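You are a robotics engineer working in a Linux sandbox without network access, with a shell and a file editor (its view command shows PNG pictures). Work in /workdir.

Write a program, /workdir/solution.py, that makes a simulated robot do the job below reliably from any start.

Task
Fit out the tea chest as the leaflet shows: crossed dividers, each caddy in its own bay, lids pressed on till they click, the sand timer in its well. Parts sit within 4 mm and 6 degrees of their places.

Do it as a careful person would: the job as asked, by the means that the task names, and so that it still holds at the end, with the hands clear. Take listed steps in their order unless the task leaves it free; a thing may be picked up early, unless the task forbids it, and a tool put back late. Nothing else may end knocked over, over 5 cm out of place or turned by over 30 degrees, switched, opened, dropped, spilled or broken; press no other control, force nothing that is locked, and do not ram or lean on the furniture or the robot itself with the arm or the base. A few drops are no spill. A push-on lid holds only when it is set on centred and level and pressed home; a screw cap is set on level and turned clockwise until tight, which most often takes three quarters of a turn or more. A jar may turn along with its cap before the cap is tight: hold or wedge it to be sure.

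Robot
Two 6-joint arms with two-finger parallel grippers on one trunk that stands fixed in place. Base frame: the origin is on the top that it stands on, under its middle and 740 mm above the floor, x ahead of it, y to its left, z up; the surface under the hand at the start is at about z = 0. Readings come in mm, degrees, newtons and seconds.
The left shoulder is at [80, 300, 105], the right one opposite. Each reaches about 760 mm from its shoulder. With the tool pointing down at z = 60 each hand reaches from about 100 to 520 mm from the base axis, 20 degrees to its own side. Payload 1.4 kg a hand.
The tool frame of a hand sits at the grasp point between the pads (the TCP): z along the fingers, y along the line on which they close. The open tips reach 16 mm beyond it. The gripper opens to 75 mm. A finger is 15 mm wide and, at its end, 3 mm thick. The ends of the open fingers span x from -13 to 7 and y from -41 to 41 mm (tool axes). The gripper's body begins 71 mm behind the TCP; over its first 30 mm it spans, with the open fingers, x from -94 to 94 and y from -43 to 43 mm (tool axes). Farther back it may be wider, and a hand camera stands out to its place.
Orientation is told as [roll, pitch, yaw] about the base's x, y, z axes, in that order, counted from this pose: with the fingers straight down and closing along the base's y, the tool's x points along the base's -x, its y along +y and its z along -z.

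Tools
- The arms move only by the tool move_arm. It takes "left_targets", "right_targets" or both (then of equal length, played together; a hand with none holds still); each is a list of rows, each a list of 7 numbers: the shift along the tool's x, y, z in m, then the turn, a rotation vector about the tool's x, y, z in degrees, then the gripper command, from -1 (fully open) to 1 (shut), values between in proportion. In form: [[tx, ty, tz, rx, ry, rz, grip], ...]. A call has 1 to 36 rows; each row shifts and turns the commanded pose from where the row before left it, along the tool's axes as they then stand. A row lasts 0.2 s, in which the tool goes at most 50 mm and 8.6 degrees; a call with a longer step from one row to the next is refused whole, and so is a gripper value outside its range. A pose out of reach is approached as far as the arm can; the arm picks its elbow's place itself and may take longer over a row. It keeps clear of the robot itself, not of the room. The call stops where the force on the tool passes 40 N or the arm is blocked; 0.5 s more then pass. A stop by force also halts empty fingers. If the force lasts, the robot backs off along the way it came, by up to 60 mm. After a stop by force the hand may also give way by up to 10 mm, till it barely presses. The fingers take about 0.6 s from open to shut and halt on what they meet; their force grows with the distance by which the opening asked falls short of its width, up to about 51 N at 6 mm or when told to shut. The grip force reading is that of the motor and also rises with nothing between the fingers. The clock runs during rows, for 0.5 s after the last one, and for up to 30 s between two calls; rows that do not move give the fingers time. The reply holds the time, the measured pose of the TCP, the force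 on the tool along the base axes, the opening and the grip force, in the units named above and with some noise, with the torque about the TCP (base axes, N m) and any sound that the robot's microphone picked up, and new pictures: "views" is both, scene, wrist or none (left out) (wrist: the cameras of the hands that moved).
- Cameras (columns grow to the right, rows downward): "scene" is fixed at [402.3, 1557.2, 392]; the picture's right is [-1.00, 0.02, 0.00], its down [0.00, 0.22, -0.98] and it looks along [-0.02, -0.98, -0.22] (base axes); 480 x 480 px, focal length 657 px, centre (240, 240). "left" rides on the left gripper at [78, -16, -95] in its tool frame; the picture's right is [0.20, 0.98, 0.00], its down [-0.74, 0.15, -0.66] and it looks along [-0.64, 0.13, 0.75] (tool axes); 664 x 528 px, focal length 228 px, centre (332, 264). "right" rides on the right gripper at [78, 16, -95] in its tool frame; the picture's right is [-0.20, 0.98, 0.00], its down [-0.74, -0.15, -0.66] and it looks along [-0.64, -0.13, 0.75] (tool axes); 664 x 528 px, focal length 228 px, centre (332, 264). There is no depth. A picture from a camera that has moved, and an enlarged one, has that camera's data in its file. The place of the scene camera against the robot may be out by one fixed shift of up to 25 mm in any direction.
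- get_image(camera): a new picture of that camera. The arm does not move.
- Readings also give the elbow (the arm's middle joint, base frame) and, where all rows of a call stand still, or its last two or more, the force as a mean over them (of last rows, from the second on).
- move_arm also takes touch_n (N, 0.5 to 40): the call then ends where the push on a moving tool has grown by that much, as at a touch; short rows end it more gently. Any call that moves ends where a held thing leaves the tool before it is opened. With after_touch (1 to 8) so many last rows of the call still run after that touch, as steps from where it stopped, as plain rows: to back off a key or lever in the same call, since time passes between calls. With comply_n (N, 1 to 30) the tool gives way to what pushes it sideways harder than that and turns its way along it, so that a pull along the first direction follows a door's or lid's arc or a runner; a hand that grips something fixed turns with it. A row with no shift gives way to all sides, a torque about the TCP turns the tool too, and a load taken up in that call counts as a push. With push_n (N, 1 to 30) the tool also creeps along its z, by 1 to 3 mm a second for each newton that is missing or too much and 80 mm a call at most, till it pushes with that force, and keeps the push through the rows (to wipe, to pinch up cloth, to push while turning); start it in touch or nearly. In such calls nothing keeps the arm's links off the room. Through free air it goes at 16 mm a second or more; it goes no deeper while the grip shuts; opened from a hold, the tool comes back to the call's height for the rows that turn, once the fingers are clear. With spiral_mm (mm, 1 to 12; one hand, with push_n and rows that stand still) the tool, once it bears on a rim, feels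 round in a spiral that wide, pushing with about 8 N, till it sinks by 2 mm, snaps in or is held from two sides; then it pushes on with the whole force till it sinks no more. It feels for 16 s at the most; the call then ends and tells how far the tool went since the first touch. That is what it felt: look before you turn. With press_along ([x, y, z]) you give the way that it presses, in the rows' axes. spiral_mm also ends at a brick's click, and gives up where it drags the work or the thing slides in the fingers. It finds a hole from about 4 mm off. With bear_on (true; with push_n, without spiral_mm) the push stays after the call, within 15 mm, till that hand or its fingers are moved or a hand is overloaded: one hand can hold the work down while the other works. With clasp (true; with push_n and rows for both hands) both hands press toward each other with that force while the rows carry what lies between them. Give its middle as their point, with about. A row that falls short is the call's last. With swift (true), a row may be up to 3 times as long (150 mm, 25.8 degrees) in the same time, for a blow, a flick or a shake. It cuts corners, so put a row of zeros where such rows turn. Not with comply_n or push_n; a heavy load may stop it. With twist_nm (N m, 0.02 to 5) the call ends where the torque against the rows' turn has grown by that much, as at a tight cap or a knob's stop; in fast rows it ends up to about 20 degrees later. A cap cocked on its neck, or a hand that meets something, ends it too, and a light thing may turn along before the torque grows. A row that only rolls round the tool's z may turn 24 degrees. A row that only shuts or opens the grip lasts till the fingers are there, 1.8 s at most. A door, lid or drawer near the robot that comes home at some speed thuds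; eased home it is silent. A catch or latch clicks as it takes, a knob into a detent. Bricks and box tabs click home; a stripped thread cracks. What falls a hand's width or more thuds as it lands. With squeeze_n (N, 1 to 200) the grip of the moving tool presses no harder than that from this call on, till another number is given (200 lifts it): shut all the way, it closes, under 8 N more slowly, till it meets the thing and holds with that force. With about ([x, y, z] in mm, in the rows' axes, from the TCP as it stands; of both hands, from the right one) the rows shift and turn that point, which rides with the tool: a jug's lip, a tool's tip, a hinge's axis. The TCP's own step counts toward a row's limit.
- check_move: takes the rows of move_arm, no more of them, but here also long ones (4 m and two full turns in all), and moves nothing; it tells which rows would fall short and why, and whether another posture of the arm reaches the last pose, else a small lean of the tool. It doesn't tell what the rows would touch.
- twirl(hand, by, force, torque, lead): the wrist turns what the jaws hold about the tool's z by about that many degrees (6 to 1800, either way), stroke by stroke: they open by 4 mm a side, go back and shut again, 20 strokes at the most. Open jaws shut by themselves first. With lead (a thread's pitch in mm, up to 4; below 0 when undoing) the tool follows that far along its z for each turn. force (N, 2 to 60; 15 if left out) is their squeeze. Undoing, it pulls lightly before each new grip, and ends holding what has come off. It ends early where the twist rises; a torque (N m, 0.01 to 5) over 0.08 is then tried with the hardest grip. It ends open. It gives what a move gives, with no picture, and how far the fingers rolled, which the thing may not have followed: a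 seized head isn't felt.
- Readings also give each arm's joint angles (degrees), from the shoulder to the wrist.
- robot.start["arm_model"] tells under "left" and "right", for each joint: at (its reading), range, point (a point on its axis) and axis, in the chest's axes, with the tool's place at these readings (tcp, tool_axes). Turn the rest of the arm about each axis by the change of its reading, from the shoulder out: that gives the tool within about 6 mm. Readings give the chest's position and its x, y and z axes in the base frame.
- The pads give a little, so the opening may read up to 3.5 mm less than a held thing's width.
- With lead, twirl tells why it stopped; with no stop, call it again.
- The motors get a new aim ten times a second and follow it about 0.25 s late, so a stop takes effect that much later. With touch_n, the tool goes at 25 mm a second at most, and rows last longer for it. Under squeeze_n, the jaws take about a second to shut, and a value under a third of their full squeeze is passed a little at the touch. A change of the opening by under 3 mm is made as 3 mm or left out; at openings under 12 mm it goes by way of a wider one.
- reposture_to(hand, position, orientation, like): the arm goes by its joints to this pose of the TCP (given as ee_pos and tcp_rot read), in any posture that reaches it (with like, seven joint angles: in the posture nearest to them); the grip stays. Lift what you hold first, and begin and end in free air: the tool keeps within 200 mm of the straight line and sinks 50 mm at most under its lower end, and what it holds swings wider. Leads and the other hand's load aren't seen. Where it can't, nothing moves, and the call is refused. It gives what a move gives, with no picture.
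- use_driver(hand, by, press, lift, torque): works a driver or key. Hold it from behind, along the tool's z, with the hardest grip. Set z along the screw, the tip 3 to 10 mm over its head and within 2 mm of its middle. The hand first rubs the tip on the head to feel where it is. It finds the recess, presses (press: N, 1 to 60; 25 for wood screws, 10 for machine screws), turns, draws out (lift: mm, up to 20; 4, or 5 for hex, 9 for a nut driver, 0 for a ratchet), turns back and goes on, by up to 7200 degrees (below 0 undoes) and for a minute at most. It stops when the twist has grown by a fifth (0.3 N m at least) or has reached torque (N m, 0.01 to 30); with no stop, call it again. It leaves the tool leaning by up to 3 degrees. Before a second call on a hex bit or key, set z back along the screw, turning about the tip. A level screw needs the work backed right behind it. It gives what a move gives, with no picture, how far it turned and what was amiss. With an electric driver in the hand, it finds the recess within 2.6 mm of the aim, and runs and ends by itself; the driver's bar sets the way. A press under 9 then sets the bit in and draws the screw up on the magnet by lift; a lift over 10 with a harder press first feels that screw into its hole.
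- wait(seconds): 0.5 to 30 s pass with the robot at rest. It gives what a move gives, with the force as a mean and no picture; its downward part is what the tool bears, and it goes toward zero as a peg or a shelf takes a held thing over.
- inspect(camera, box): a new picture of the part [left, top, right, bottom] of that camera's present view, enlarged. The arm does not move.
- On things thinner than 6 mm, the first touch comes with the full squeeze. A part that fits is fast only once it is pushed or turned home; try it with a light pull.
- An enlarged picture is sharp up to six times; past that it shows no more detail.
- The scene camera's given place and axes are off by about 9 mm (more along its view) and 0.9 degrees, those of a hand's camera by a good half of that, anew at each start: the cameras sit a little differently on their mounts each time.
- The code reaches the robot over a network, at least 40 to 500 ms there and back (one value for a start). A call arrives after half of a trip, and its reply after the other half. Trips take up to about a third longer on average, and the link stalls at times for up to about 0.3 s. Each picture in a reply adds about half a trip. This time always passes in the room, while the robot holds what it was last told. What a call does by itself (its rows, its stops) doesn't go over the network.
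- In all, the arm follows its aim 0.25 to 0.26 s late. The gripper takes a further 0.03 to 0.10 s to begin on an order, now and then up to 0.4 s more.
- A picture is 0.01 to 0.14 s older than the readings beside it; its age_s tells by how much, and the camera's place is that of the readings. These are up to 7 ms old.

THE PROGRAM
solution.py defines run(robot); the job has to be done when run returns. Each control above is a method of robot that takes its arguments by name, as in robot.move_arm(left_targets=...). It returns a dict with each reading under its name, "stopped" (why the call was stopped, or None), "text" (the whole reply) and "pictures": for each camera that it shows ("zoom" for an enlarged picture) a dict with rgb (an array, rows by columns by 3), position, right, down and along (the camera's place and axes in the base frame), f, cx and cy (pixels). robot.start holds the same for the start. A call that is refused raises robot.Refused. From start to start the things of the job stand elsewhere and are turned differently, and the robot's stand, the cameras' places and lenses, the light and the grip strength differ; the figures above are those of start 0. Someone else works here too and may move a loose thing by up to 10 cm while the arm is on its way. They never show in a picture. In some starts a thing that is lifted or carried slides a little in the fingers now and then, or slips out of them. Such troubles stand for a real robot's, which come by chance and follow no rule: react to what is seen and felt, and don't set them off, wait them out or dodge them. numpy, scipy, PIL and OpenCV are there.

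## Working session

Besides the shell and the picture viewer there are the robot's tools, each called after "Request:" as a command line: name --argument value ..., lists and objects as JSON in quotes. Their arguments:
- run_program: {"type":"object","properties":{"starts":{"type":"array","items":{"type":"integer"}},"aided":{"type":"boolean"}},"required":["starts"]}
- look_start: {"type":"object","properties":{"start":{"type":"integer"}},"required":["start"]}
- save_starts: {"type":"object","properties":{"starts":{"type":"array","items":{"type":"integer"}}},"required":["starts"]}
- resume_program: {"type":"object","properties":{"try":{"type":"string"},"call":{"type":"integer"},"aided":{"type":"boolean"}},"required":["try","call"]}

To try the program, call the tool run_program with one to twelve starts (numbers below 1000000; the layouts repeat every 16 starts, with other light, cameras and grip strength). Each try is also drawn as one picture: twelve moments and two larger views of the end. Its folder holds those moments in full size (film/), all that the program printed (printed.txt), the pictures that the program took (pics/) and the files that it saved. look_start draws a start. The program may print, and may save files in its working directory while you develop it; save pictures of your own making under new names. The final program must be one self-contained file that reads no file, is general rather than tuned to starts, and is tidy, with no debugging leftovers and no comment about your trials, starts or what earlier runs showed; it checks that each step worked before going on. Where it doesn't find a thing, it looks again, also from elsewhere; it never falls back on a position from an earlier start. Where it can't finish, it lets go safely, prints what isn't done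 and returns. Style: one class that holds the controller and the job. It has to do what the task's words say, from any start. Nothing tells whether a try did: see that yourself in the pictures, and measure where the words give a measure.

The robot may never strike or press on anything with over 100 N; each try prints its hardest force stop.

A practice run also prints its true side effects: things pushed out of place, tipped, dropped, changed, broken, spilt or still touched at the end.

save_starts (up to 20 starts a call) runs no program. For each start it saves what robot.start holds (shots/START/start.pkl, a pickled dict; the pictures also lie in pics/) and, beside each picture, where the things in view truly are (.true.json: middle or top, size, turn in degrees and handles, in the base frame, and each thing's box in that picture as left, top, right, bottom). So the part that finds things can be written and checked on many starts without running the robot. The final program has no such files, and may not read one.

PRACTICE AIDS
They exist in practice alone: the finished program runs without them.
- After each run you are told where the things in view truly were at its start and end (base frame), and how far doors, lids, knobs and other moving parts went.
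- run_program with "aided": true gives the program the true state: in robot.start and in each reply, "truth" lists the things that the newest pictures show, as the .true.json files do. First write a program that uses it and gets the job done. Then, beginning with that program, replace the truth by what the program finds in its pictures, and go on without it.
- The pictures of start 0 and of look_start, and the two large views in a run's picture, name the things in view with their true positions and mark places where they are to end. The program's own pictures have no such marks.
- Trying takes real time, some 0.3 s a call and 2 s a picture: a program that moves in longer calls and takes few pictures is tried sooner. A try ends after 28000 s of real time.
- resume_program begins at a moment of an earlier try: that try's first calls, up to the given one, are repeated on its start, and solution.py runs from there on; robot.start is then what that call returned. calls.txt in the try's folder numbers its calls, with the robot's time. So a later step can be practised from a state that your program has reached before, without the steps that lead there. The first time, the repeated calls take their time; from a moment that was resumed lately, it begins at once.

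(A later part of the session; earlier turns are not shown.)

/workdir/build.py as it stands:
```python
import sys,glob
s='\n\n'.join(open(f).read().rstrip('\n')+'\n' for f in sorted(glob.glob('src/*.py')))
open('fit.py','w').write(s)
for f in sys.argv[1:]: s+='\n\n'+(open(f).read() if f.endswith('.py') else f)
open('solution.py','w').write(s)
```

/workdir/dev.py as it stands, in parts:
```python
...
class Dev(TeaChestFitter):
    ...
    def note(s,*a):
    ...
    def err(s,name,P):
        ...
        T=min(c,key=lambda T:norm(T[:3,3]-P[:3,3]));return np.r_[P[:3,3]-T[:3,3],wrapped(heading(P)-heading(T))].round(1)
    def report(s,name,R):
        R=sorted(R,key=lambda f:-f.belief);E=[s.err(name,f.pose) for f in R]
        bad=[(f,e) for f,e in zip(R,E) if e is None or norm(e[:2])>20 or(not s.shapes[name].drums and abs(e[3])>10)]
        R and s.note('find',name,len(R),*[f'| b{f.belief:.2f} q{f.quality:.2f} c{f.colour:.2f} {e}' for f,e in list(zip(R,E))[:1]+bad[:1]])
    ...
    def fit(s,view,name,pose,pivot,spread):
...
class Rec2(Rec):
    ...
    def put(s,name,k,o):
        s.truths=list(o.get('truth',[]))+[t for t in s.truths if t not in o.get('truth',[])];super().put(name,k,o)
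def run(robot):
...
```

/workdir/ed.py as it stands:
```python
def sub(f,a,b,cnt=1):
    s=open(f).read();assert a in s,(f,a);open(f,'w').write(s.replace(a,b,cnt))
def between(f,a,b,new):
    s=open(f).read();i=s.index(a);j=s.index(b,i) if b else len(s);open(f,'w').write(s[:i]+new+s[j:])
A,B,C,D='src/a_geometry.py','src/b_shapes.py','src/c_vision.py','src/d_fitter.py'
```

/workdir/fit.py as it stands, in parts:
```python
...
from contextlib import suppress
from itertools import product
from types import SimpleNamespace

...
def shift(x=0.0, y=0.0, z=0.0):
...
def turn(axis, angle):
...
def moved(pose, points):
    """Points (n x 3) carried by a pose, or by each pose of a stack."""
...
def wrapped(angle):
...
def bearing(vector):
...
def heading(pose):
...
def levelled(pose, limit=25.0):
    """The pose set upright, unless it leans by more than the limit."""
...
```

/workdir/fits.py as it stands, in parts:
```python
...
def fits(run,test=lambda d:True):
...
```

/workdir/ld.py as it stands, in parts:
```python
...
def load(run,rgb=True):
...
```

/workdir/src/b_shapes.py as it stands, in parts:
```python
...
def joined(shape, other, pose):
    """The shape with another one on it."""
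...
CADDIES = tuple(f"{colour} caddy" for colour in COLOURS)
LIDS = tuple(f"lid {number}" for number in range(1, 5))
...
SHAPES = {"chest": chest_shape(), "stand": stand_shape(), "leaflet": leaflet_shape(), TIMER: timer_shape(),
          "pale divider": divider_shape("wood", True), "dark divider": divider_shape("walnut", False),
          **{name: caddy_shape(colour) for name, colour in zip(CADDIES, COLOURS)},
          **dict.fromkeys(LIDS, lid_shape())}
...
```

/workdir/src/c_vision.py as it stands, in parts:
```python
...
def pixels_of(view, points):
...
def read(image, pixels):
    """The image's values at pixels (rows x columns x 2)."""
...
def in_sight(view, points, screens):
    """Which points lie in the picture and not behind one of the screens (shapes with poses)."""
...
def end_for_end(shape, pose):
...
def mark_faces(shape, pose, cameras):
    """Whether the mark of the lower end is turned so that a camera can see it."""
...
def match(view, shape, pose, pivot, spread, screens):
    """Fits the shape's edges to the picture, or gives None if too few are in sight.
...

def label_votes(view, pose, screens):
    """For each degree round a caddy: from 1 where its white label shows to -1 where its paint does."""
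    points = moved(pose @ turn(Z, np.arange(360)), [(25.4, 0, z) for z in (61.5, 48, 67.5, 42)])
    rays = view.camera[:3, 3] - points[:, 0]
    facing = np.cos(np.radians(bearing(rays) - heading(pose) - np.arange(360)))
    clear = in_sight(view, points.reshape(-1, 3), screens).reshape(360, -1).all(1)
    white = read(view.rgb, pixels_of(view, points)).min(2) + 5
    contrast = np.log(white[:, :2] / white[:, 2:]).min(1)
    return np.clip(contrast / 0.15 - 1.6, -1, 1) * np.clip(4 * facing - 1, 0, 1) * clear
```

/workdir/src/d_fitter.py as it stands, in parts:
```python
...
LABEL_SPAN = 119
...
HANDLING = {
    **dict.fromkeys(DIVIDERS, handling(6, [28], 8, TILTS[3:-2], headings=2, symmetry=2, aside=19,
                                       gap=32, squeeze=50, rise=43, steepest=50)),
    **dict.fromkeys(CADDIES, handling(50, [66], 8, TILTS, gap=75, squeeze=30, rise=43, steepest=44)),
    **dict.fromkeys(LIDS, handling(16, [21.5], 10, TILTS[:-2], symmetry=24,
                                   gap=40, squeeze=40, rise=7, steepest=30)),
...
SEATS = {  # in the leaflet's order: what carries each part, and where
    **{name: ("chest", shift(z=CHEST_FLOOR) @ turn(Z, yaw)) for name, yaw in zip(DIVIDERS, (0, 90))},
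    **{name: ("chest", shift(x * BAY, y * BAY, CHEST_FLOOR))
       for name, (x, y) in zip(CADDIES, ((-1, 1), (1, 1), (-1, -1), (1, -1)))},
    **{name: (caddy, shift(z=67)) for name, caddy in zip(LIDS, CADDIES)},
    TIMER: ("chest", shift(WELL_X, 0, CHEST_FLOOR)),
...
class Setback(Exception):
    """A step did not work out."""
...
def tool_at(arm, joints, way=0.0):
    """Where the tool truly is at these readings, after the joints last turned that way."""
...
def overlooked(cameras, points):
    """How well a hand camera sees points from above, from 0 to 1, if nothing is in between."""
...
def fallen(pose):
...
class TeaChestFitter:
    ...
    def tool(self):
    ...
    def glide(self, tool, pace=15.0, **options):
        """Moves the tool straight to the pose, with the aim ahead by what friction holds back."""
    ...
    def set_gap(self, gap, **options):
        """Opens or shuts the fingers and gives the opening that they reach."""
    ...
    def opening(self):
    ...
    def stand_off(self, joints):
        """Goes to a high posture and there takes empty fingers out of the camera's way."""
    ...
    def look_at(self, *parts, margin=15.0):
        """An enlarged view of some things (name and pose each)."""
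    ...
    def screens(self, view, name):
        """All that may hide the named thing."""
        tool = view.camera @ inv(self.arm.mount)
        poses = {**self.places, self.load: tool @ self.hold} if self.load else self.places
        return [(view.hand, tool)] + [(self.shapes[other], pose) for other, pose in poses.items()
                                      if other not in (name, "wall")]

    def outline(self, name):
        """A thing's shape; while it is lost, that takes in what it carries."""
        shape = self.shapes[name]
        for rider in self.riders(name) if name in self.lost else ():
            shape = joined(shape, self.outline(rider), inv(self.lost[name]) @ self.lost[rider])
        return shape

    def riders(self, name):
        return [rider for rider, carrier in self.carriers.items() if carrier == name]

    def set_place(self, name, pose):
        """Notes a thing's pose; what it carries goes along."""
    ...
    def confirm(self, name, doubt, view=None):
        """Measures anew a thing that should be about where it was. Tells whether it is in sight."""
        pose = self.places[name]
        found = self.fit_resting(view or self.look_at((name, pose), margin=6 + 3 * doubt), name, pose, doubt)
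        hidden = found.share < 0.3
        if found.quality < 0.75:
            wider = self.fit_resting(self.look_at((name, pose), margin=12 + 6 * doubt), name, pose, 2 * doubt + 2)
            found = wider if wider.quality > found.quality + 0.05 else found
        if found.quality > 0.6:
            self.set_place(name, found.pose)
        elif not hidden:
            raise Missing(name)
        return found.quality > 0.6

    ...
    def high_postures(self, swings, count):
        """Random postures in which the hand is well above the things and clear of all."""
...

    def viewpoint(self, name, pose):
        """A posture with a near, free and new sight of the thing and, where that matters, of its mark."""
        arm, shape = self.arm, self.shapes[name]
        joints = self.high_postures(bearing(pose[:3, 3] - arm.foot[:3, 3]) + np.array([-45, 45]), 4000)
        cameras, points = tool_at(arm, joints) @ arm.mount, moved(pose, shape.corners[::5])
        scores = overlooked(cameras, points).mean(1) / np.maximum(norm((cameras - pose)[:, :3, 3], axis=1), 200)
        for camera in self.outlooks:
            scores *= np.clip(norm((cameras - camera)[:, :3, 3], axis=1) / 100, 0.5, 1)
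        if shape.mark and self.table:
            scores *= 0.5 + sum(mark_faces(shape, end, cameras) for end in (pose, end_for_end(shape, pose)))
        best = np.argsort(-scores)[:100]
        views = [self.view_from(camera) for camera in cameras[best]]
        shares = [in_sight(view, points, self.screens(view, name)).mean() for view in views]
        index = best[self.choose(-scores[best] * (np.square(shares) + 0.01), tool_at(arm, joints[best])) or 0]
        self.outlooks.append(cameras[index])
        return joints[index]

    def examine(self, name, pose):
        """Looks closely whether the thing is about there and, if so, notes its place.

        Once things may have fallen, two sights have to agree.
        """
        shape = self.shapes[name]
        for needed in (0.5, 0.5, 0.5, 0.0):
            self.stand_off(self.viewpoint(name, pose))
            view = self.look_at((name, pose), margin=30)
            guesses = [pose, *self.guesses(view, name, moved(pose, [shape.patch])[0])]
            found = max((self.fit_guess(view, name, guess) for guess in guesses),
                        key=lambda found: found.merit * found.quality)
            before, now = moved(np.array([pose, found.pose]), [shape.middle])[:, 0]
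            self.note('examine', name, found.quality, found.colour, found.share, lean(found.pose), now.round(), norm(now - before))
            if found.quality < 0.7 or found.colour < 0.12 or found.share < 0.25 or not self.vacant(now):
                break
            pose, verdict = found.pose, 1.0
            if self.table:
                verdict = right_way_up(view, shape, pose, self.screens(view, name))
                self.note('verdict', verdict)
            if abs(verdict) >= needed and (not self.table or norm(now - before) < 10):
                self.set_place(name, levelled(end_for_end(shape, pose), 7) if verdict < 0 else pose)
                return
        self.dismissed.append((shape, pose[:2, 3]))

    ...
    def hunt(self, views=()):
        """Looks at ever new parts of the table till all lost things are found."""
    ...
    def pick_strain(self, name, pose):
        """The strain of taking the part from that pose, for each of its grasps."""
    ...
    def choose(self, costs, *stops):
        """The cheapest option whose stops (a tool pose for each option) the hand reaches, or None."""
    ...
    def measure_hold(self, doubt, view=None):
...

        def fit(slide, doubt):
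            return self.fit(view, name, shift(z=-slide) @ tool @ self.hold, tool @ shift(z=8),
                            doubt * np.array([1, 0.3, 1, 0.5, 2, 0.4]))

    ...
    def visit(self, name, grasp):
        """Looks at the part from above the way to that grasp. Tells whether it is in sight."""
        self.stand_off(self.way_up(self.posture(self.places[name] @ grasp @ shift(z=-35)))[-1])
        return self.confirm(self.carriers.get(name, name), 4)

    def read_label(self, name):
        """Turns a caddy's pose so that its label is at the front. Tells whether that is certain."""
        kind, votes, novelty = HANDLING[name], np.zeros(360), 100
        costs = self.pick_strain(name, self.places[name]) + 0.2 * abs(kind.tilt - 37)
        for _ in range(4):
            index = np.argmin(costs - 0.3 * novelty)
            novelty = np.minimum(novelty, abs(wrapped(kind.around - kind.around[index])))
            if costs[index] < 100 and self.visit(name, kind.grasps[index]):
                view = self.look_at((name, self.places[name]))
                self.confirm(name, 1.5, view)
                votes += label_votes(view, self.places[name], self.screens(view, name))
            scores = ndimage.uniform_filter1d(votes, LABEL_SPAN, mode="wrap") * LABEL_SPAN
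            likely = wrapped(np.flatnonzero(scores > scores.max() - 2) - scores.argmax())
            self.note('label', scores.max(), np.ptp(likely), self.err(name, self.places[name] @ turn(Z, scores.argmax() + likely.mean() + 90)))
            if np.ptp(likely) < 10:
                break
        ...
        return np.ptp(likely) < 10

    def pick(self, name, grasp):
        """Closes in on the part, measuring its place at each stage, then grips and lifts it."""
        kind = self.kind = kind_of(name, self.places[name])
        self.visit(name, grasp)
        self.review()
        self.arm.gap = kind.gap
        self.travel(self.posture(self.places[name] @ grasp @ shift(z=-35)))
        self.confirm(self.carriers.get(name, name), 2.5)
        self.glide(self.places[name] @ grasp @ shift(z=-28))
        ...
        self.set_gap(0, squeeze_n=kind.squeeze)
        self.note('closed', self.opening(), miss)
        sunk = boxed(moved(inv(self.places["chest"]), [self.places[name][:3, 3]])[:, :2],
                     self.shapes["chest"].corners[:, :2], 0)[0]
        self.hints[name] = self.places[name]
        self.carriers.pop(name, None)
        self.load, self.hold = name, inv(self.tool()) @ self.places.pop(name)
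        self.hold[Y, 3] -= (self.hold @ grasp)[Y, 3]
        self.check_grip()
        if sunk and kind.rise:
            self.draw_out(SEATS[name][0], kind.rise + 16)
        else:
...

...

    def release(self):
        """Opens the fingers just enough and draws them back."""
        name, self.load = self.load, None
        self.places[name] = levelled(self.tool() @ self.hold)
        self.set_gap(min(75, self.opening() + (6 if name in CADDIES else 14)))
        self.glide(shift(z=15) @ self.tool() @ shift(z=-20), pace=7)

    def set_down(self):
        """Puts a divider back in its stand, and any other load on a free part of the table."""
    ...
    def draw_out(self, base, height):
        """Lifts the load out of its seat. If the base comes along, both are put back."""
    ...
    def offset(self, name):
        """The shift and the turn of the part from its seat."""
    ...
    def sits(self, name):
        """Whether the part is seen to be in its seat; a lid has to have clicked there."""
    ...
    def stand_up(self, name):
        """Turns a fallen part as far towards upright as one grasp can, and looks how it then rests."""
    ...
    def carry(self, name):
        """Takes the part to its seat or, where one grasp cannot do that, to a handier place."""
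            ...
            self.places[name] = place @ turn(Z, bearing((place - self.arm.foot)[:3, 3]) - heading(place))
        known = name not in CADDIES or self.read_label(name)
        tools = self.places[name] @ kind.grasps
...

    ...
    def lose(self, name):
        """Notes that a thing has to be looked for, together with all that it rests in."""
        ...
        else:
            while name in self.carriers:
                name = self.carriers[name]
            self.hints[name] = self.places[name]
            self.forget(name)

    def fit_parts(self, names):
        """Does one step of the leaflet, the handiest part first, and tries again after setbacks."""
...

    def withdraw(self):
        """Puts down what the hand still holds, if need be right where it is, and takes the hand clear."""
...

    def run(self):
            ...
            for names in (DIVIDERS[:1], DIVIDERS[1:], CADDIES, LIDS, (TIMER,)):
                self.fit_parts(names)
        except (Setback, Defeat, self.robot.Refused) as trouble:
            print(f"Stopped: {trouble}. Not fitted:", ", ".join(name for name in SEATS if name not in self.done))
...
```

```bash
cd /workdir && cp -r src src_ctx5 && cat > e14.py <<'E'
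from ed import *
# --- viewpoints by worth
between(D,"    def viewpoint(self, name, pose):","    def examine(",'''    def viewpoint(self, name, points, worth):
        """A posture with a near, free and new sight of points of the thing; worth rates cameras for them."""
        arm, middle = self.arm, points.mean(0)
        joints = self.high_postures(bearing(middle - arm.foot[:3, 3]) + np.array([-45, 45]), 4000)
        cameras = tool_at(arm, joints) @ arm.mount
        sights = overlooked(cameras, points) * worth(cameras) + 1e-9
        scores = sights.mean(1) / np.maximum(norm(cameras[:, :3, 3] - middle, axis=1), 190)
        for camera in self.outlooks:
            scores *= np.clip(norm((cameras - camera)[:, :3, 3], axis=1) / 100, 0.5, 1)
        best = np.argsort(-scores)[:250]
        shares = [np.average(in_sight(view, points, self.screens(view, name)), weights=weights)
                  for view, weights in zip(map(self.view_from, cameras[best]), sights[best])]
        index = best[self.choose(-scores[best] * (np.square(shares) + 0.01), tool_at(arm, joints[best])) or 0]
        self.outlooks.append(cameras[index])
        return joints[index]

''')
sub(D,'''        shape = self.shapes[name]
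        for needed in (0.5, 0.5, 0.5, 0.0):
            self.stand_off(self.viewpoint(name, pose))
''','''        shape = self.shapes[name]

        def worth(cameras):
            ends = (pose, end_for_end(shape, pose)) if shape.mark and self.table else ()
            return 0.5 + sum(mark_faces(shape, end, cameras)[:, None] for end in ends)

        for needed in (0.5, 0.5, 0.5, 0.0):
            self.stand_off(self.viewpoint(name, moved(pose, shape.corners[::5]), worth))
''')
# --- outline takes in a caddy's lid
sub(D,'''                                      if other not in (name, "wall")]

    def outline(self, name):
        """A thing's shape; while it is lost, that takes in what it carries."""
        shape = self.shapes[name]
        for rider in self.riders(name) if name in self.lost else ():
            shape = joined(shape, self.outline(rider), inv(self.lost[name]) @ self.lost[rider])
        return shape

    def riders(self, name):
        return [rider for rider, carrier in self.carriers.items() if carrier == name]
''','''                                      if other not in (name, "wall", *self.seen_with(name))]

    def outline(self, name):
        shape, known = self.shapes[name], {**self.lost, **self.places}
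        for rider in self.seen_with(name):
            shape = joined(shape, self.outline(rider), inv(known[name]) @ known[rider])
        return shape

    def seen_with(self, name):
        """What counts as part of the thing in pictures: a caddy's lid, or all that a lost thing carries."""
        return self.riders(name) if name in (*CADDIES, *self.lost) else []

    def riders(self, name):
        return [rider for rider, carrier in self.carriers.items() if carrier == name]

    def undermost(self, name):
        """The thing itself if it stands on the table, else what it rests in that does."""
        return self.undermost(self.carriers[name]) if name in self.carriers else name
''')
sub(D,"return self.confirm(self.carriers.get(name, name), 4)","return self.confirm(self.undermost(name), 4)")
sub(D,"self.confirm(self.carriers.get(name, name), 2.5)","self.confirm(self.undermost(name), 2.5)")
sub(D,'''            while name in self.carriers:
                name = self.carriers[name]
''','''            name = self.undermost(name)
''')
# --- label
between(D,"    def read_label(self, name):","    def pick(",'''    def read_label(self, name, doubt):
        """Turns a caddy's pose, off by up to doubt, so that its label is at the front, if that can be seen."""
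        votes, likely, self.outlooks = np.zeros(360), np.arange(-doubt, doubt), []
        for _ in range(4):
            ends = self.random.choice(np.r_[likely - LABEL_SPAN / 2, likely + LABEL_SPAN / 2], 40)
            ends = wall_frames(self.places[name], ends) @ shift(z=45)
            self.stand_off(self.viewpoint(name, ends[:, :3, 3], partial(squareness, ends)))
            if self.confirm(name, 4):
                view = self.look_at((name, self.places[name]))
                self.confirm(name, 1.5, view)
                votes += label_votes(view, self.places[name], self.screens(view, name))
            scores = ndimage.uniform_filter1d(votes, LABEL_SPAN, mode="wrap") * LABEL_SPAN
            likely = scores.argmax() + wrapped(np.flatnonzero(scores > scores.max() - 2) - scores.argmax())
            self.note('label', name, scores.max(), np.ptp(likely), self.err(name, self.places[name] @ turn(Z, likely.mean())))
            if np.ptp(likely) < 10 and scores.max() > 5:
                self.set_place(name, self.places[name] @ turn(Z, likely.mean()))
                return True
        return False

''')
sub(D,"self.read_label(name)","self.read_label(name, 180)")
between(C,"def label_votes(",None,'''def wall_frames(pose, angles):
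    """Frames on a caddy's wall at these angles from its front; their x points outwards."""
    return pose @ turn(Z, angles - 90) @ shift(25.4)


def squareness(frames, cameras):
    """How squarely each camera (rows) faces the wall at each of its frames (columns), from 0 to 1."""
    rays = cameras[:, None, :3, 3] - frames[:, :3, 3]
    return np.clip(2 * (rays * frames[:, :3, X]).sum(-1) / norm(rays, axis=-1) - 0.3, 0, 1)


def label_votes(view, pose, screens):
    """For each degree round a caddy: from 1 where its white label shows to -1 where its paint does."""
    frames = wall_frames(pose, np.arange(360))
    points = moved(frames, [(0, 0, z) for z in (61.5, 48, 67.5, 42)])
    facing = np.cos(np.radians(bearing(view.camera[:3, 3] - points[:, 0]) - heading(frames)))
    clear = in_sight(view, points.reshape(-1, 3), screens).reshape(360, -1).all(1)
    white = read(view.rgb, pixels_of(view, points)).min(2) + 5
    contrast = np.log(white[:, :2] / white[:, 2:]).min(1)
    return np.clip(contrast / 0.15 - 1.6, -1, 1) * np.clip(4 * facing - 1, 0, 1) * clear
''')
sub(A,"from itertools import product\n","from functools import partial\nfrom itertools import product\n")
# --- grip / pick
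sub(D,'''    def pick(self, name, grasp):
        """Closes in on the part, measuring its place at each stage, then grips and lifts it."""
''','''    def grip(self, name, grasp):
        """Closes in on the part, measuring its place at each stage, and shuts the fingers on it."""
''')
sub(D,'''        self.note('closed', self.opening(), miss)
''','''        self.note('closed', self.opening(), miss)

    def pick(self, name, grasp):
        """Grips the part, lifts it clear and measures how it is held."""
        self.grip(name, grasp)
''')
sub(D,'''        if sunk and kind.rise:
            self.draw_out(SEATS[name][0], kind.rise + 16)''','''        if sunk and self.kind.rise:
            self.draw_out(SEATS[name][0], self.kind.rise + 16)''')
sub(D,'''    def release(self):
        """Opens the fingers just enough and draws them back."""
        name, self.load = self.load, None
        self.places[name] = levelled(self.tool() @ self.hold)
        self.set_gap(min(75, self.opening() + (6 if name in CADDIES else 14)))
        self.glide(shift(z=15) @ self.tool() @ shift(z=-20), pace=7)
''','''    def let_go(self, name):
        """Opens the fingers just enough and draws them back."""
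        self.set_gap(min(75, self.opening() + (6 if name in CADDIES else 14)))
        self.glide(shift(z=15) @ self.tool() @ shift(z=-20), pace=7)

    def release(self):
        name, self.load = self.load, None
        self.places[name] = levelled(self.tool() @ self.hold)
        self.let_go(name)
''')
# --- measure_hold
between(D,"        def fit(slide, doubt):","            found = wider if wider.quality > found.quality + 0.05 else found\n        if found.quality > 0.62",'''        def fit(slide, swing, doubt):
            pivot = tool @ shift(z=8)
            pose = shift(z=-slide) @ pivot @ turn(Y, swing) @ shift(z=-8) @ self.hold
            return self.fit(view, name, pose, pivot, doubt * np.array([1, 0.3, 1, 0.5, 2, 0.4]))

        found = fit(0, 0, doubt)
        if found.quality < 0.8:
            wider = max((fit(slide, swing, 4) for slide, swing in product((0, 7, 14), (0, -20, 20))),
                        key=lambda other: other.quality)
''')
# --- job structure
between(D,"    def fit_parts(self, names):","    def withdraw(",'''    def fit_part(self, name):
        """Takes the part one stage nearer to its seat and tells whether it sits there."""
        if fallen(self.places[name]):
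            self.stand_up(name)
            return False
        if not self.sits(name):
            self.carry(name)
            if not self.sits(name):
                return False
        self.done.add(name)
        self.carriers[name] = SEATS[name][0]
        return True

    def face_front(self, name):
        """Tells whether a seated caddy can stay as it is; else turns it, by its lid if it has one."""
        if not (self.read_label(name, 20) and self.confirm("chest", 2)):
            return True
        twist, top = self.offset(name)[5], (name, *self.riders(name))[-1]
        self.note('twist', name, twist, self.twist(name))
        if abs(twist) < 3.5:
            return True
        place, grasps = self.places[top], HANDLING[top].grasps
        turned = place @ turn(Z, -twist)
        index = self.choose(self.pick_strain(top, place) + self.pick_strain(top, turned), place @ grasps)
        if index is None:
            return True
        self.grip(top, grasps[index])
        self.glide(shift(z=1) @ self.places[top] @ turn(Z, -twist) @ inv(self.places[top]) @ self.tool())
        self.set_place(name, self.places[name] @ turn(Z, -twist))
        self.let_go(top)
        return False

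    def persevere(self, attempt, names):
        """Makes the attempt on each part, the handiest first, and again after setbacks, till all have worked."""
        left, trouble = list(names), Setback("a part does not sit as it should")
        for _ in range(12 + 3 * len(names)):
            name = left[0]
            try:
                self.hunt()
                if self.load:
                    self.set_down()
                name = min(left, key=lambda part: self.pick_strain(part, self.places[part]).min()
                           + 5 * self.setbacks[part])
                if attempt(name):
                    left.remove(name)
            except Setback as setback:
                self.note('TROUBLE', repr(setback))
                trouble = setback
                self.setbacks[name] += 1
                if isinstance(setback, Missing):
                    self.lose(setback.name)
            if not left:
                return
        raise trouble

''')
sub(D,'''                self.fit_parts(names)
''','''                self.persevere(self.fit_part, names)
                if names in (CADDIES, LIDS):
                    self.persevere(self.face_front, CADDIES)
''')
E
python e14.py && python - <<'E'
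from ed import *
sub('dev.py',"    def report(s,","""    def twist(s,name):
        return s.offset(name)[5]-s.err(name,s.places[name])[3]+s.err('chest',s.places['chest'])[3]
    def report(s,""")
sub('dev.py',"s.truths=list(o.get('truth',[]))+[t for t in s.truths if t not in o.get('truth',[])];","T=list(o.get('truth',[]));s.truths=T+[t for t in s.truths if not any(t['name']==u['name'] and norm(np.subtract(t['centre'],u['centre'])[:2])<25 for u in T)];")
E
cat > x7.py <<'E'
class Twist(Dev):
    """Development only: seats some caddies askew, to practise the correction."""
    def read_label(s,name,doubt):
        r=super().read_label(name,doubt)
        if r and doubt==180 and name in CADDIES[::3]: s.places[name]=s.places[name]@turn(Z,s.rng.choice([-12,-7,7,12]))
        if r and doubt<180 and s.riders(name) and name in s.once: s.once.remove(name);s.set_place(name,s.places[name]@turn(Z,s.rng.choice([-9,9])))
        return r
def run(robot):
    import traceback
    d=Twist(Rec2(robot));d.rng=np.random.default_rng(int(robot.start['left_ee_pos'][0]*10));d.once=[CADDIES[1]]
    try: d.run()
    except Exception as e: d.note('CRASH',traceback.format_exc()[-700:])
    d.note('END',len(d.done),d.reply['clock'])
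E
python build.py dev.py x7.py && python -c "import solution"
```

```text
(no output)
```

Request:
run_program --starts '[2,9,12]' --aided true

```text
start 2: the program ran to its end; ended at 1028 s after 649 calls; force stops 0; side effects: none; picture: runs/032_start2/film.png
truly, at the start (base frame, mm): tea chest middle [384.0, 153.0, 26.0], turned 18.0 degrees; pale divider middle [510.0, 378.0, 30.0], turned -70.0 degrees; dark divider middle [461.0, 361.0, 30.0], turned -70.0 degrees; tea caddy middle [146.0, 263.0, 37.0], turned 138.0 degrees; tea caddy middle [276.0, -57.0, 37.0], turned 78.0 degrees; tea caddy middle [214.0, 80.0, 37.0], turned 104.0 degrees; tea caddy middle [103.0, -118.0, 37.0], turned -171.0 degrees; sand timer middle [197.0, 196.0, 39.0], turned -73.0 degrees; caddy lid middle [783.0, 395.0, 14.0], turned 69.0 degrees; caddy lid middle [768.0, 506.0, 14.0], turned 175.0 degrees; caddy lid middle [568.0, 237.0, 14.0], turned -130.0 degrees; caddy lid middle [643.0, 538.0, 14.0], turned 165.0 degrees; divider stand middle [485.0, 370.0, 10.0], turned -160.0 degrees; leaflet middle [548.0, -22.0, 133.0], turned -140.0 degrees
truly, at the end (base frame, mm): tea chest middle [384.0, 153.0, 26.0], turned 18.0 degrees; pale divider middle [363.0, 147.0, 31.0], turned 18.0 degrees; dark divider middle [363.0, 147.0, 31.0], turned -72.0 degrees; tea caddy middle [325.0, 165.0, 46.0], turned 16.0 degrees; tea caddy middle [383.0, 184.0, 46.0], turned 19.0 degrees; tea caddy middle [346.0, 109.0, 46.0], turned 14.0 degrees; tea caddy middle [400.0, 125.0, 46.0], turned 91.0 degrees; sand timer middle [450.0, 173.0, 48.0], turned -78.0 degrees; caddy lid middle [383.0, 184.0, 90.0], turned 12.0 degrees; caddy lid middle [400.0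, 125.0, 90.0], turned -148.0 degrees; caddy lid middle [325.0, 165.0, 90.0], turned -152.0 degrees; caddy lid middle [346.0, 109.0, 90.0], turned 126.0 degrees; divider stand middle [486.0, 370.0, 10.0], turned -160.0 degrees

start 9: the program ran to its end; ended at 928 s after 614 calls; force stops 0; side effects: none; picture: runs/032_start9/film.png
truly, at the start (base frame, mm): tea chest middle [261.0, 338.0, 26.0], turned -60.0 degrees; pale divider middle [454.0, 265.0, 30.0], turned -39.0 degrees; dark divider middle [421.0, 224.0, 30.0], turned -39.0 degrees; tea caddy middle [149.0, 174.0, 37.0], turned -89.0 degrees; tea caddy middle [382.0, 77.0, 37.0], turned -4.0 degrees; tea caddy middle [134.0, 65.0, 37.0], turned 116.0 degrees; sand timer middle [286.0, 101.0, 39.0], turned 20.0 degrees; caddy lid middle [510.0, 371.0, 14.0], turned 31.0 degrees; caddy lid middle [420.0, 440.0, 14.0], turned -81.0 degrees; caddy lid middle [639.0, 591.0, 14.0], turned -117.0 degrees; caddy lid middle [700.0, 402.0, 14.0], turned 76.0 degrees; divider stand middle [437.0, 244.0, 10.0], turned -129.0 degrees; leaflet middle [507.0, -40.0, 133.0], turned -139.0 degrees
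truly, at the end (base frame, mm): tea chest middle [262.0, 338.0, 26.0], turned -60.0 degrees; pale divider middle [250.0, 358.0, 31.0], turned -60.0 degrees; dark divider middle [250.0, 358.0, 31.0], turned 30.0 degrees; tea caddy middle [260.0, 397.0, 46.0], turned -60.0 degrees; tea caddy middle [288.0, 347.0, 46.0], turned -65.0 degrees; tea caddy middle [210.0, 368.0, 46.0], turned -59.0 degrees; tea caddy middle [239.0, 317.0, 46.0], turned -60.0 degrees; sand timer middle [295.0, 281.0, 48.0], turned 61.0 degrees; caddy lid middle [288.0, 347.0, 90.0], turned 30.0 degrees; caddy lid middle [260.0, 397.0, 90.0], turned -44.0 degrees; caddy lid middle [239.0, 317.0, 90.0], turned -151.0 degrees; caddy lid middle [210.0, 368.0, 90.0], turned 93.0 degrees; divider stand middle [438.0, 245.0, 10.0], turned -129.0 degrees; leaflet middle [507.0, -40.0, 133.0], turned -139.0 degrees

start 12: the program ran to its end; ended at 901 s after 660 calls; force stops 0; side effects: none; picture: runs/032_start12/film.png
truly, at the start (base frame, mm): tea chest middle [365.0, -134.0, 26.0], turned 87.0 degrees; pale divider middle [236.0, 44.0, 30.0], turned 41.0 degrees; dark divider middle [270.0, 6.0, 30.0], turned 41.0 degrees; tea caddy middle [514.0, -248.0, 37.0], turned -13.0 degrees; tea caddy middle [586.0, -436.0, 37.0], turned -115.0 degrees; tea caddy middle [342.0, -433.0, 37.0], turned 99.0 degrees; tea caddy middle [629.0, -267.0, 37.0], turned 57.0 degrees; sand timer middle [468.0, -360.0, 39.0], turned -147.0 degrees; caddy lid middle [285.0, 145.0, 14.0], turned 140.0 degrees; caddy lid middle [86.0, 102.0, 14.0], turned -69.0 degrees; caddy lid middle [-14.0, 141.0, 14.0], turned -2.0 degrees; caddy lid middle [32.0, -149.0, 14.0], turned 36.0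 degrees; divider stand middle [253.0, 25.0, 10.0], turned -49.0 degrees; leaflet middle [638.0, -36.0, 133.0], turned -47.0 degrees
truly, at the end (base frame, mm): tea chest middle [365.0, -134.0, 26.0], turned 87.0 degrees; pale divider middle [364.0, -156.0, 31.0], turned 87.0 degrees; dark divider middle [364.0, -157.0, 31.0], turned -2.0 degrees; tea caddy middle [333.0, -184.0, 46.0], turned 87.0 degrees; tea caddy middle [336.0, -125.0, 46.0], turned 86.0 degrees; tea caddy middle [394.0, -188.0, 46.0], turned 84.0 degrees; tea caddy middle [396.0, -127.0, 46.0], turned 86.0 degrees; sand timer middle [369.0, -66.0, 48.0], turned -111.0 degrees; caddy lid middle [336.0, -125.0, 90.0], turned 102.0 degrees; caddy lid middle [394.0, -188.0, 90.0], turned -160.0 degrees; caddy lid middle [396.0, -127.0, 90.0], turned -119.0 degrees; caddy lid middle [333.0, -184.0, 90.0], turned 9.0 degrees; divider stand middle [253.0, 25.0, 10.0], turned -49.0 degrees
```

```bash
cd /workdir; ./lg 032 "label|twist|TROUBLE|CRASH" 100 | sed 's/ [0-9]*s\]/]/; s/  */ /g; s/ caddy//'
```

```text
== runs/032_start12
[148] label blue 2.81 6 [-2.4 -4.8 0.6 -2. ]
[152] label blue 59.27 2 [-0.6 -4.2 -0.5 -1. ]
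[185] label red 42.72 3 [-1.2 -2. -1.5 0.5]
[193] TROUBLE Setback('the arm does not get where it should')
[197] label green 111.68 2 [-1.7 -4.2 -2.1 -0. ]
[223] label green 28.02 4 [-3.7 -5.2 -0.7 0.1]
[256] label yellow -0.00 117 [ 5.8 -0.6 -0.9 24.5]
[260] label yellow 37.48 2 [-1.8 -1.3 -2.1 -1. ]
[292] label red 41.96 3 [-1. -2.6 -1. 1. ]
[325] label green 5.76 2 [-1. -2.2 -0.2 -0.5]
[326] twist green -1.41 -1.01
[330] label yellow 33.00 90 [ 1.2 -1.5 -1.4 35.8]
[334] label yellow 33.00 49 [-1. -2.9 -1.3 15.3]
[338] label yellow 47.00 2 [ 1.3 1.4 -1. 0.8]
[339] twist yellow 9.89 8.99
[359] label yellow 33.20 3 [ 1.6 3. -1.2 0.6]
[360] twist yellow -0.50 -1.00
[364] label blue 31.00 2 [ 1.9 2.8 -0.9 0.8]
[365] twist blue 1.38 0.98
[369] label red 35.65 59 [ -1.6 -0.3 0.1 -17.1]
[373] label red 45.03 60 [ -2.9 -1.8 0.7 -16.6]
[377] label red 39.66 6 [ -3.6 -1.4 0.6 -46.6]
[378] twist red -59.99 -12.99
[391] TROUBLE Setback('the fingers do not get round the red')
[395] label red 8.31 4 [-1.7 -1.1 0.1 -1. ]
[396] twist red -14.00 -13.00
[417] label red 34.21 3 [-1.5 0.8 0.1 0.4]
[418] twist red 0.50 0.00
[548] label yellow 4.73 3 [-2.5 -2.2 1.7 13.1]
[554] label yellow 0.00 170 [ -3.3 -0.6 1.6 147.6]
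[558] label yellow 0.00 170 [ -5.6 -4.4 0.6 147.6]
[564] label yellow -0.00 30 [ -5.8 -5.3 -0.1 -142.4]
[570] label blue 30.20 2 [-4.8 -0.2 1.5 3.5]
[571] twist blue 4.38 0.98
[593] label blue 0.00 116 [ -5.2 0.9 2.4 101. ]
[597] label blue -11.50 12 [-6.1 -2.2 1. 36. ]
[601] label blue -27.63 15 [-3.7 0.7 1.6 50.5]
[605] label blue -43.40 19 [ -2.8 2.4 3.1 171.5]
[611] label green 0.00 133 [ -4.3 -5.1 -0.5 -144.9]
[617] label green -9.98 11 [ -2.1 -6.6 0.3 -72.9]
[621] label green -17.94 10 [ -1.9 -4. 2.5 -64.4]
[625] label green -17.94 9 [ -2.6 -5.2 0.8 -63.9]
[631] label red 33.00 2 [ 2.1 1.7 1.1 -1.5]
[632] twist red -1.50 0.00
== runs/032_start2
[136] TROUBLE Missing('the green is not where it was')
[151] label yellow 101.56 3 [-1. -3.1 -0.1 -0.5]
[184] label blue 0.00 123 [ 0.4 -2.9 -0.6 -54.5]
[188] label blue 81.45 2 [-1.1 -2.5 -2.5 -1. ]
[221] label red -0.00 121 [ 0.2 1.1 -1.4 1.5]
[225] label red 50.57 2 [-1.6 1. -1.1 1. ]
[257] label green 0.01 120 [ 1.6 -2.7 -0.5 -54. ]
[261] label green 46.40 2 [-1.6 -4. -1.9 -1. ]
[294] label yellow 59.63 2 [ 0.7 1. -2.5 0.6]
[295] twist yellow 6.02 5.02
[315] label yellow 60.88 4 [ 1. 0.2 -2.3 0.6]
[316] twist yellow 0.00 -1.00
[320] label blue 36.00 2 [ 0.7 -0.3 -1.6 1.7]
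[321] twist blue -0.80 -3.00
[325] label red 59.24 2 [ 1.5 0.9 -1. 1.7]
[326] twist red -7.01 -9.01
[346] label red 30.47 3 [ 1.5 -0.3 -0.6 1.6]
[347] twist red 0.50 -2.00
[351] label green 11.27 2 [ 1.3 2.1 -2.3 0.7]
[352] twist green 2.23 1.03
[573] label red 37.61 2 [-0.8 1.2 -0.1 5.1]
[574] twist red 3.50 -2.00
[578] label blue 41.52 2 [-0.9 -0.6 -0.4 4.7]
[579] twist blue 1.20 -4.00
[583] label yellow 24.28 7 [ 0.1 0.3 -0.7 -73.7]
[584] twist yellow -74.50 -1.00
[604] label yellow -0.00 199 [-1.7 1.8 -0.5 65. ]
[608] label yellow -0.00 68 [-2.2 0.5 -0.8 -0.5]
[612] label yellow -24.48 52 [ -3.3 -1.4 -1.2 -39.9]
[616] label yellow -24.48 36 [ -1.6 0.9 -1.3 -28.4]
[620] label green 10.78 2 [-1. 1. -0.6 4.8]
[621] twist green -2.77 1.03
== runs/032_start9
[136] label yellow 78.39 2 [-0.1 -1.7 -1.4 0. ]
[169] label green 11.49 3 [ 1.3 -1.1 -1.1 -0.5]
[202] label blue 57.43 2 [-1.3 -2.8 -2.2 -0. ]
[237] label red 37.56 2 [-0.3 2.1 -2.1 -1. ]
[270] label green 21.00 2 [ 0.9 1.4 -0.3 -0.9]
[271] twist green -0.84 0.06
[275] label red 32.51 2 [ 2.5 1.4 -0.2 0.8]
[276] twist red 13.77 12.97
[287] TROUBLE Setback('the fingers do not get round the red')
[291] label yellow 26.00 3 [-0. 2.2 -0.1 -0.9]
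[292] twist yellow -11.90 -11.00
[312] label yellow 32.39 3 [ 0.4 1.4 -0.1 -1.3]
[313] twist yellow -1.50 -0.00
[317] label blue 39.15 3 [ 2.1 0.1 -0.1 0.3]
[318] twist blue 1.41 1.01
[322] label red 8.00 3 [ 2.2 1.8 -0.4 0.4]
[323] twist red 13.27 12.97
[343] label red 33.42 4 [ 1. 0.3 0.5 -0.1]
[344] twist red -0.00 -0.00
[520] label green 16.00 3 [-1.4 0.2 0.7 -0.3]
[521] twist green 8.66 0.06
[543] label green 8.00 3 [-3.3 1.8 1.5 4.7]
[544] twist green -3.50 -8.00
[566] label green 19.00 2 [-4.4 1.5 0.8 8.1]
[567] twist green 3.00 -5.00
[571] label yellow 42.00 2 [ 0.3 0.6 0.4 -1.4]
[572] twist yellow -1.50 0.00
[578] label blue 32.08 2 [-0.3 -0.9 0.9 -3.5]
[579] twist blue -2.59 1.01
[585] label red 24.00 2 [ 0.2 -0.3 0.5 -0.9]
[586] twist red -1.00 -0.00
```

```bash
cd /workdir && python mont.py v/a.png 4 0.6 runs/032_start12/o0{330,369,377,548,570,597}.jpg runs/032_start2/o0{573,578,583,620}.jpg runs/032_start9/o0{543,566}.jpg; grep -E "^\[(57[0-9]|58[0-4]) " runs/032_start2/log.txt | cut -c1-120
```

```text
[572 86s]  fit red caddy q0.81 c0.52 sh0.73 [ 0.3  0.7  0.3 -0.2  0.1 -0. ]
[573 86s]  fit red caddy q0.80 c0.54 sh0.73 [-0.1 -0.   0.1 -0.1  0.1  0. ]
[573 86s] label red caddy 37.61 2 [-0.8  1.2 -0.1  5.1]
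[574 87s]  fit chest q0.92 c0.67 sh0.46 [-0.6 -0.9  0.6 -0.2 -0.1 -0.1]
[574 87s] twist red caddy 3.50 -2.00
[577 88s]  fit blue caddy q0.82 c0.15 sh0.54 [ 0.5  2.4  0.  -0.   0.1  0. ]
[578 88s]  fit blue caddy q0.81 c0.13 sh0.54 [-0.1  0.   0.   0.   0.1 -0. ]
[578 88s] label blue caddy 41.52 2 [-0.9 -0.6 -0.4  4.7]
[579 88s]  fit chest q0.94 c0.72 sh0.59 [ 0.5  0.  -0.5  0.3 -0.1  0.3]
[579 88s] twist blue caddy 1.20 -4.00
[582 89s]  fit yellow caddy q0.82 c0.42 sh0.72 [-0.2  0.4  1.  -0.1  0.2  0. ]
[583 89s]  fit yellow caddy q0.83 c0.42 sh0.72 [ 0.  -0.  -0.  -0.1  0.2 -0. ]
[583 89s] label yellow caddy 24.28 7 [  0.1   0.3  -0.7 -73.7]
[584 89s]  fit chest q0.95 c0.72 sh0.50 [-0.6 -0.6 -0.3 -0.  -0.1 -0.3]
[584 89s] twist yellow caddy -74.50 -1.00
```

View /workdir/v/a.png

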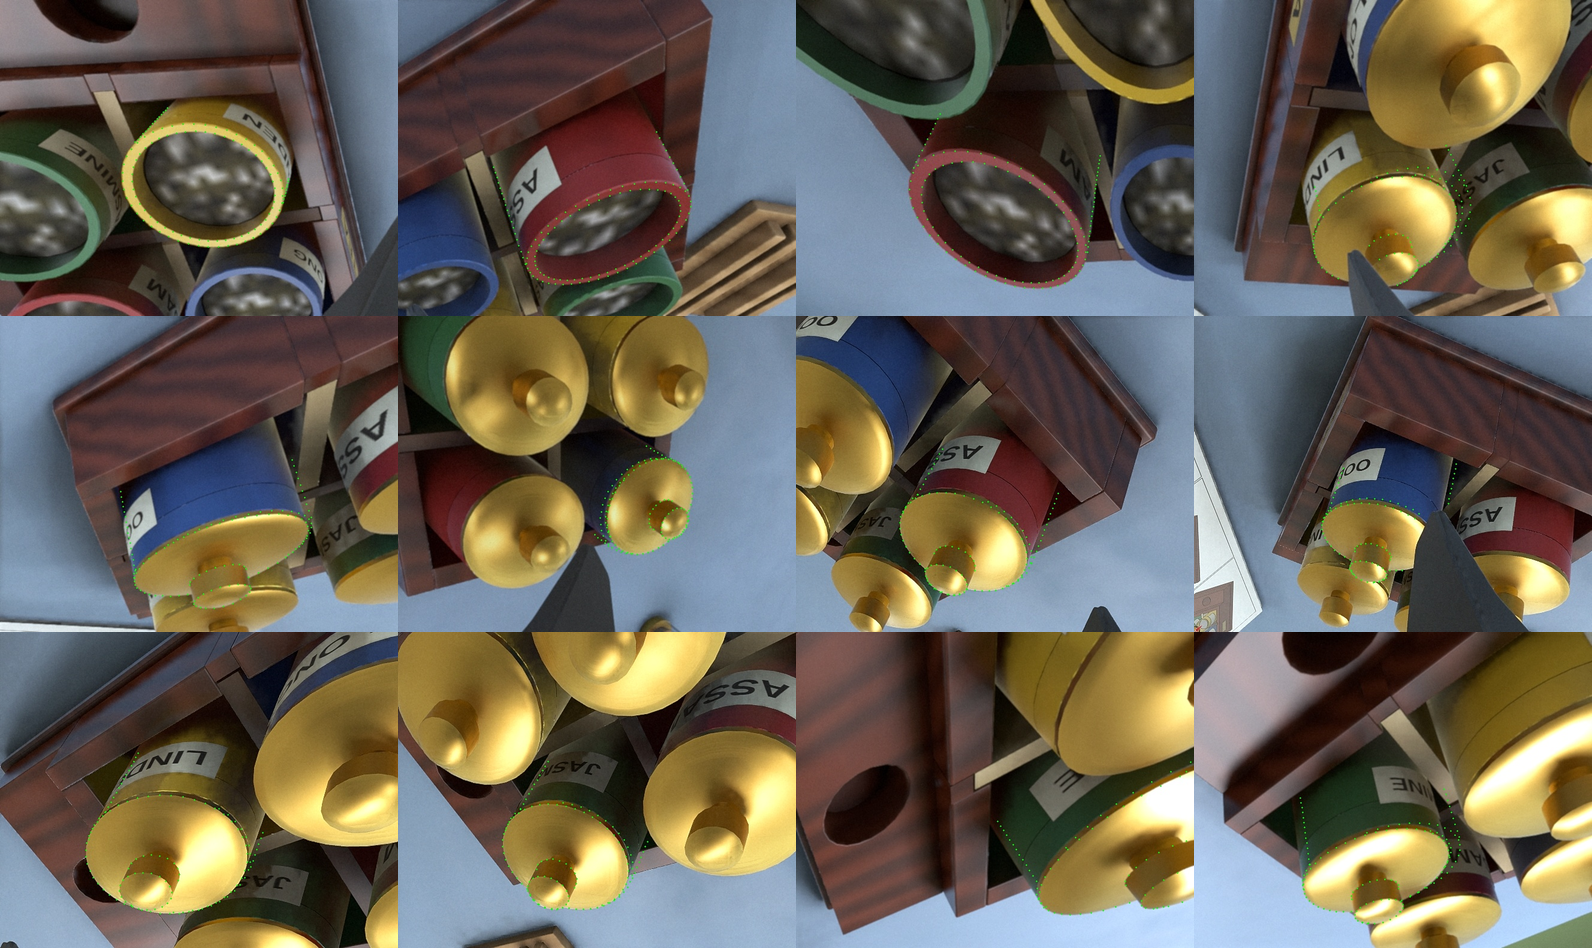

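```bash
cd /workdir && cat > t9.py <<'E'
from fits import *
import glob,re
out=[]
for f in sorted(glob.glob('runs/0[23]*/log.txt')):
    run=f[5:-8]
    if run<'024': continue
    N={int(l[1:].split()[0]) for l in open(f) if '] label' in l}
    if not N: continue
    R=load(run,False);got={}
    for d in fits(run,lambda d:d.n in N and d.name in CADDIES and d.quality>.6): got[d.n]=d
    for d in got.values():
        T=[t for t in R[d.n-1]['out'].get('truth',[]) if t['name']=='tea caddy']
        if not T: continue
        t=min(T,key=lambda t:norm(t['centre'][:2]-d.out[:2,3]))
        if norm(t['centre'][:2]-d.out[:2,3])>15: continue
        pose=d.out;kind=int(t['centre'][2]>42)
        lid=[i for i,(s,p) in enumerate(d.screens) if s is SHAPES[LIDS[0]] and norm((p-pose)[:2,3])<10]
        if lid:
            kind=2;d.screens.pop(lid[0]);sh=joined(SHAPES[d.name],SHAPES[LIDS[0]],shift(z=67))
            for db in (4,1.5):
                m=match(d.view,sh,pose,pose@shift(z=74),(db,db,.6*db,.4,.4,.01),d.screens);pose=levelled(m.pose@shift(z=74))@shift(z=-74)
        pose=shift(*pose[:3,3])@turn(Z,t['yaw'])
        fr=wall_frames(pose,np.arange(360));pts=moved(fr,[(0,0,z) for z in np.arange(38,74,.5)])
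        rgb=read(d.view.rgb,pixels_of(d.view,pts));clear=in_sight(d.view,pts.reshape(-1,3),d.screens).reshape(360,-1)
        rays=d.view.camera[:3,3]-pts[:,34]
        out.append(dict(run=run,n=d.n,name=d.name,kind=kind,rgb=rgb.astype('f2'),clear=clear,facing=np.cos(np.radians(bearing(rays)-heading(fr))),dot=(rays*fr[:,:3,0]).sum(1)/norm(rays,axis=1)))
pickle.dump(out,open('strips.pkl','wb'));print(np.bincount([o['kind'] for o in out]))
E
time python t9.py; cat > t10.py <<'E'
import pickle,numpy as np
from PIL import Image
S=pickle.load(open('strips.pkl','rb'))
S=[s for s in S if s['kind']==0][::16][:16]+[s for s in S if s['kind']==1][::2][:12]+[s for s in S if s['kind']==2][::2][:12]
I=[np.roll(np.clip(s['rgb']*1.8*np.where(s['clear'],1,.4)[...,None]*(s['facing']>.1)[:,None,None],0,255).astype('u1'),180,0).transpose(1,0,2)[::-1] for s in S]
Image.fromarray(np.hstack([np.vstack(I[k:k+10]) for k in range(0,40,10)])).save('v/a.png')
E
python t10.py
```

```text
[276  26  27]
real	0m30.296s
user	0m34.536s
sys	0m0.753s
```

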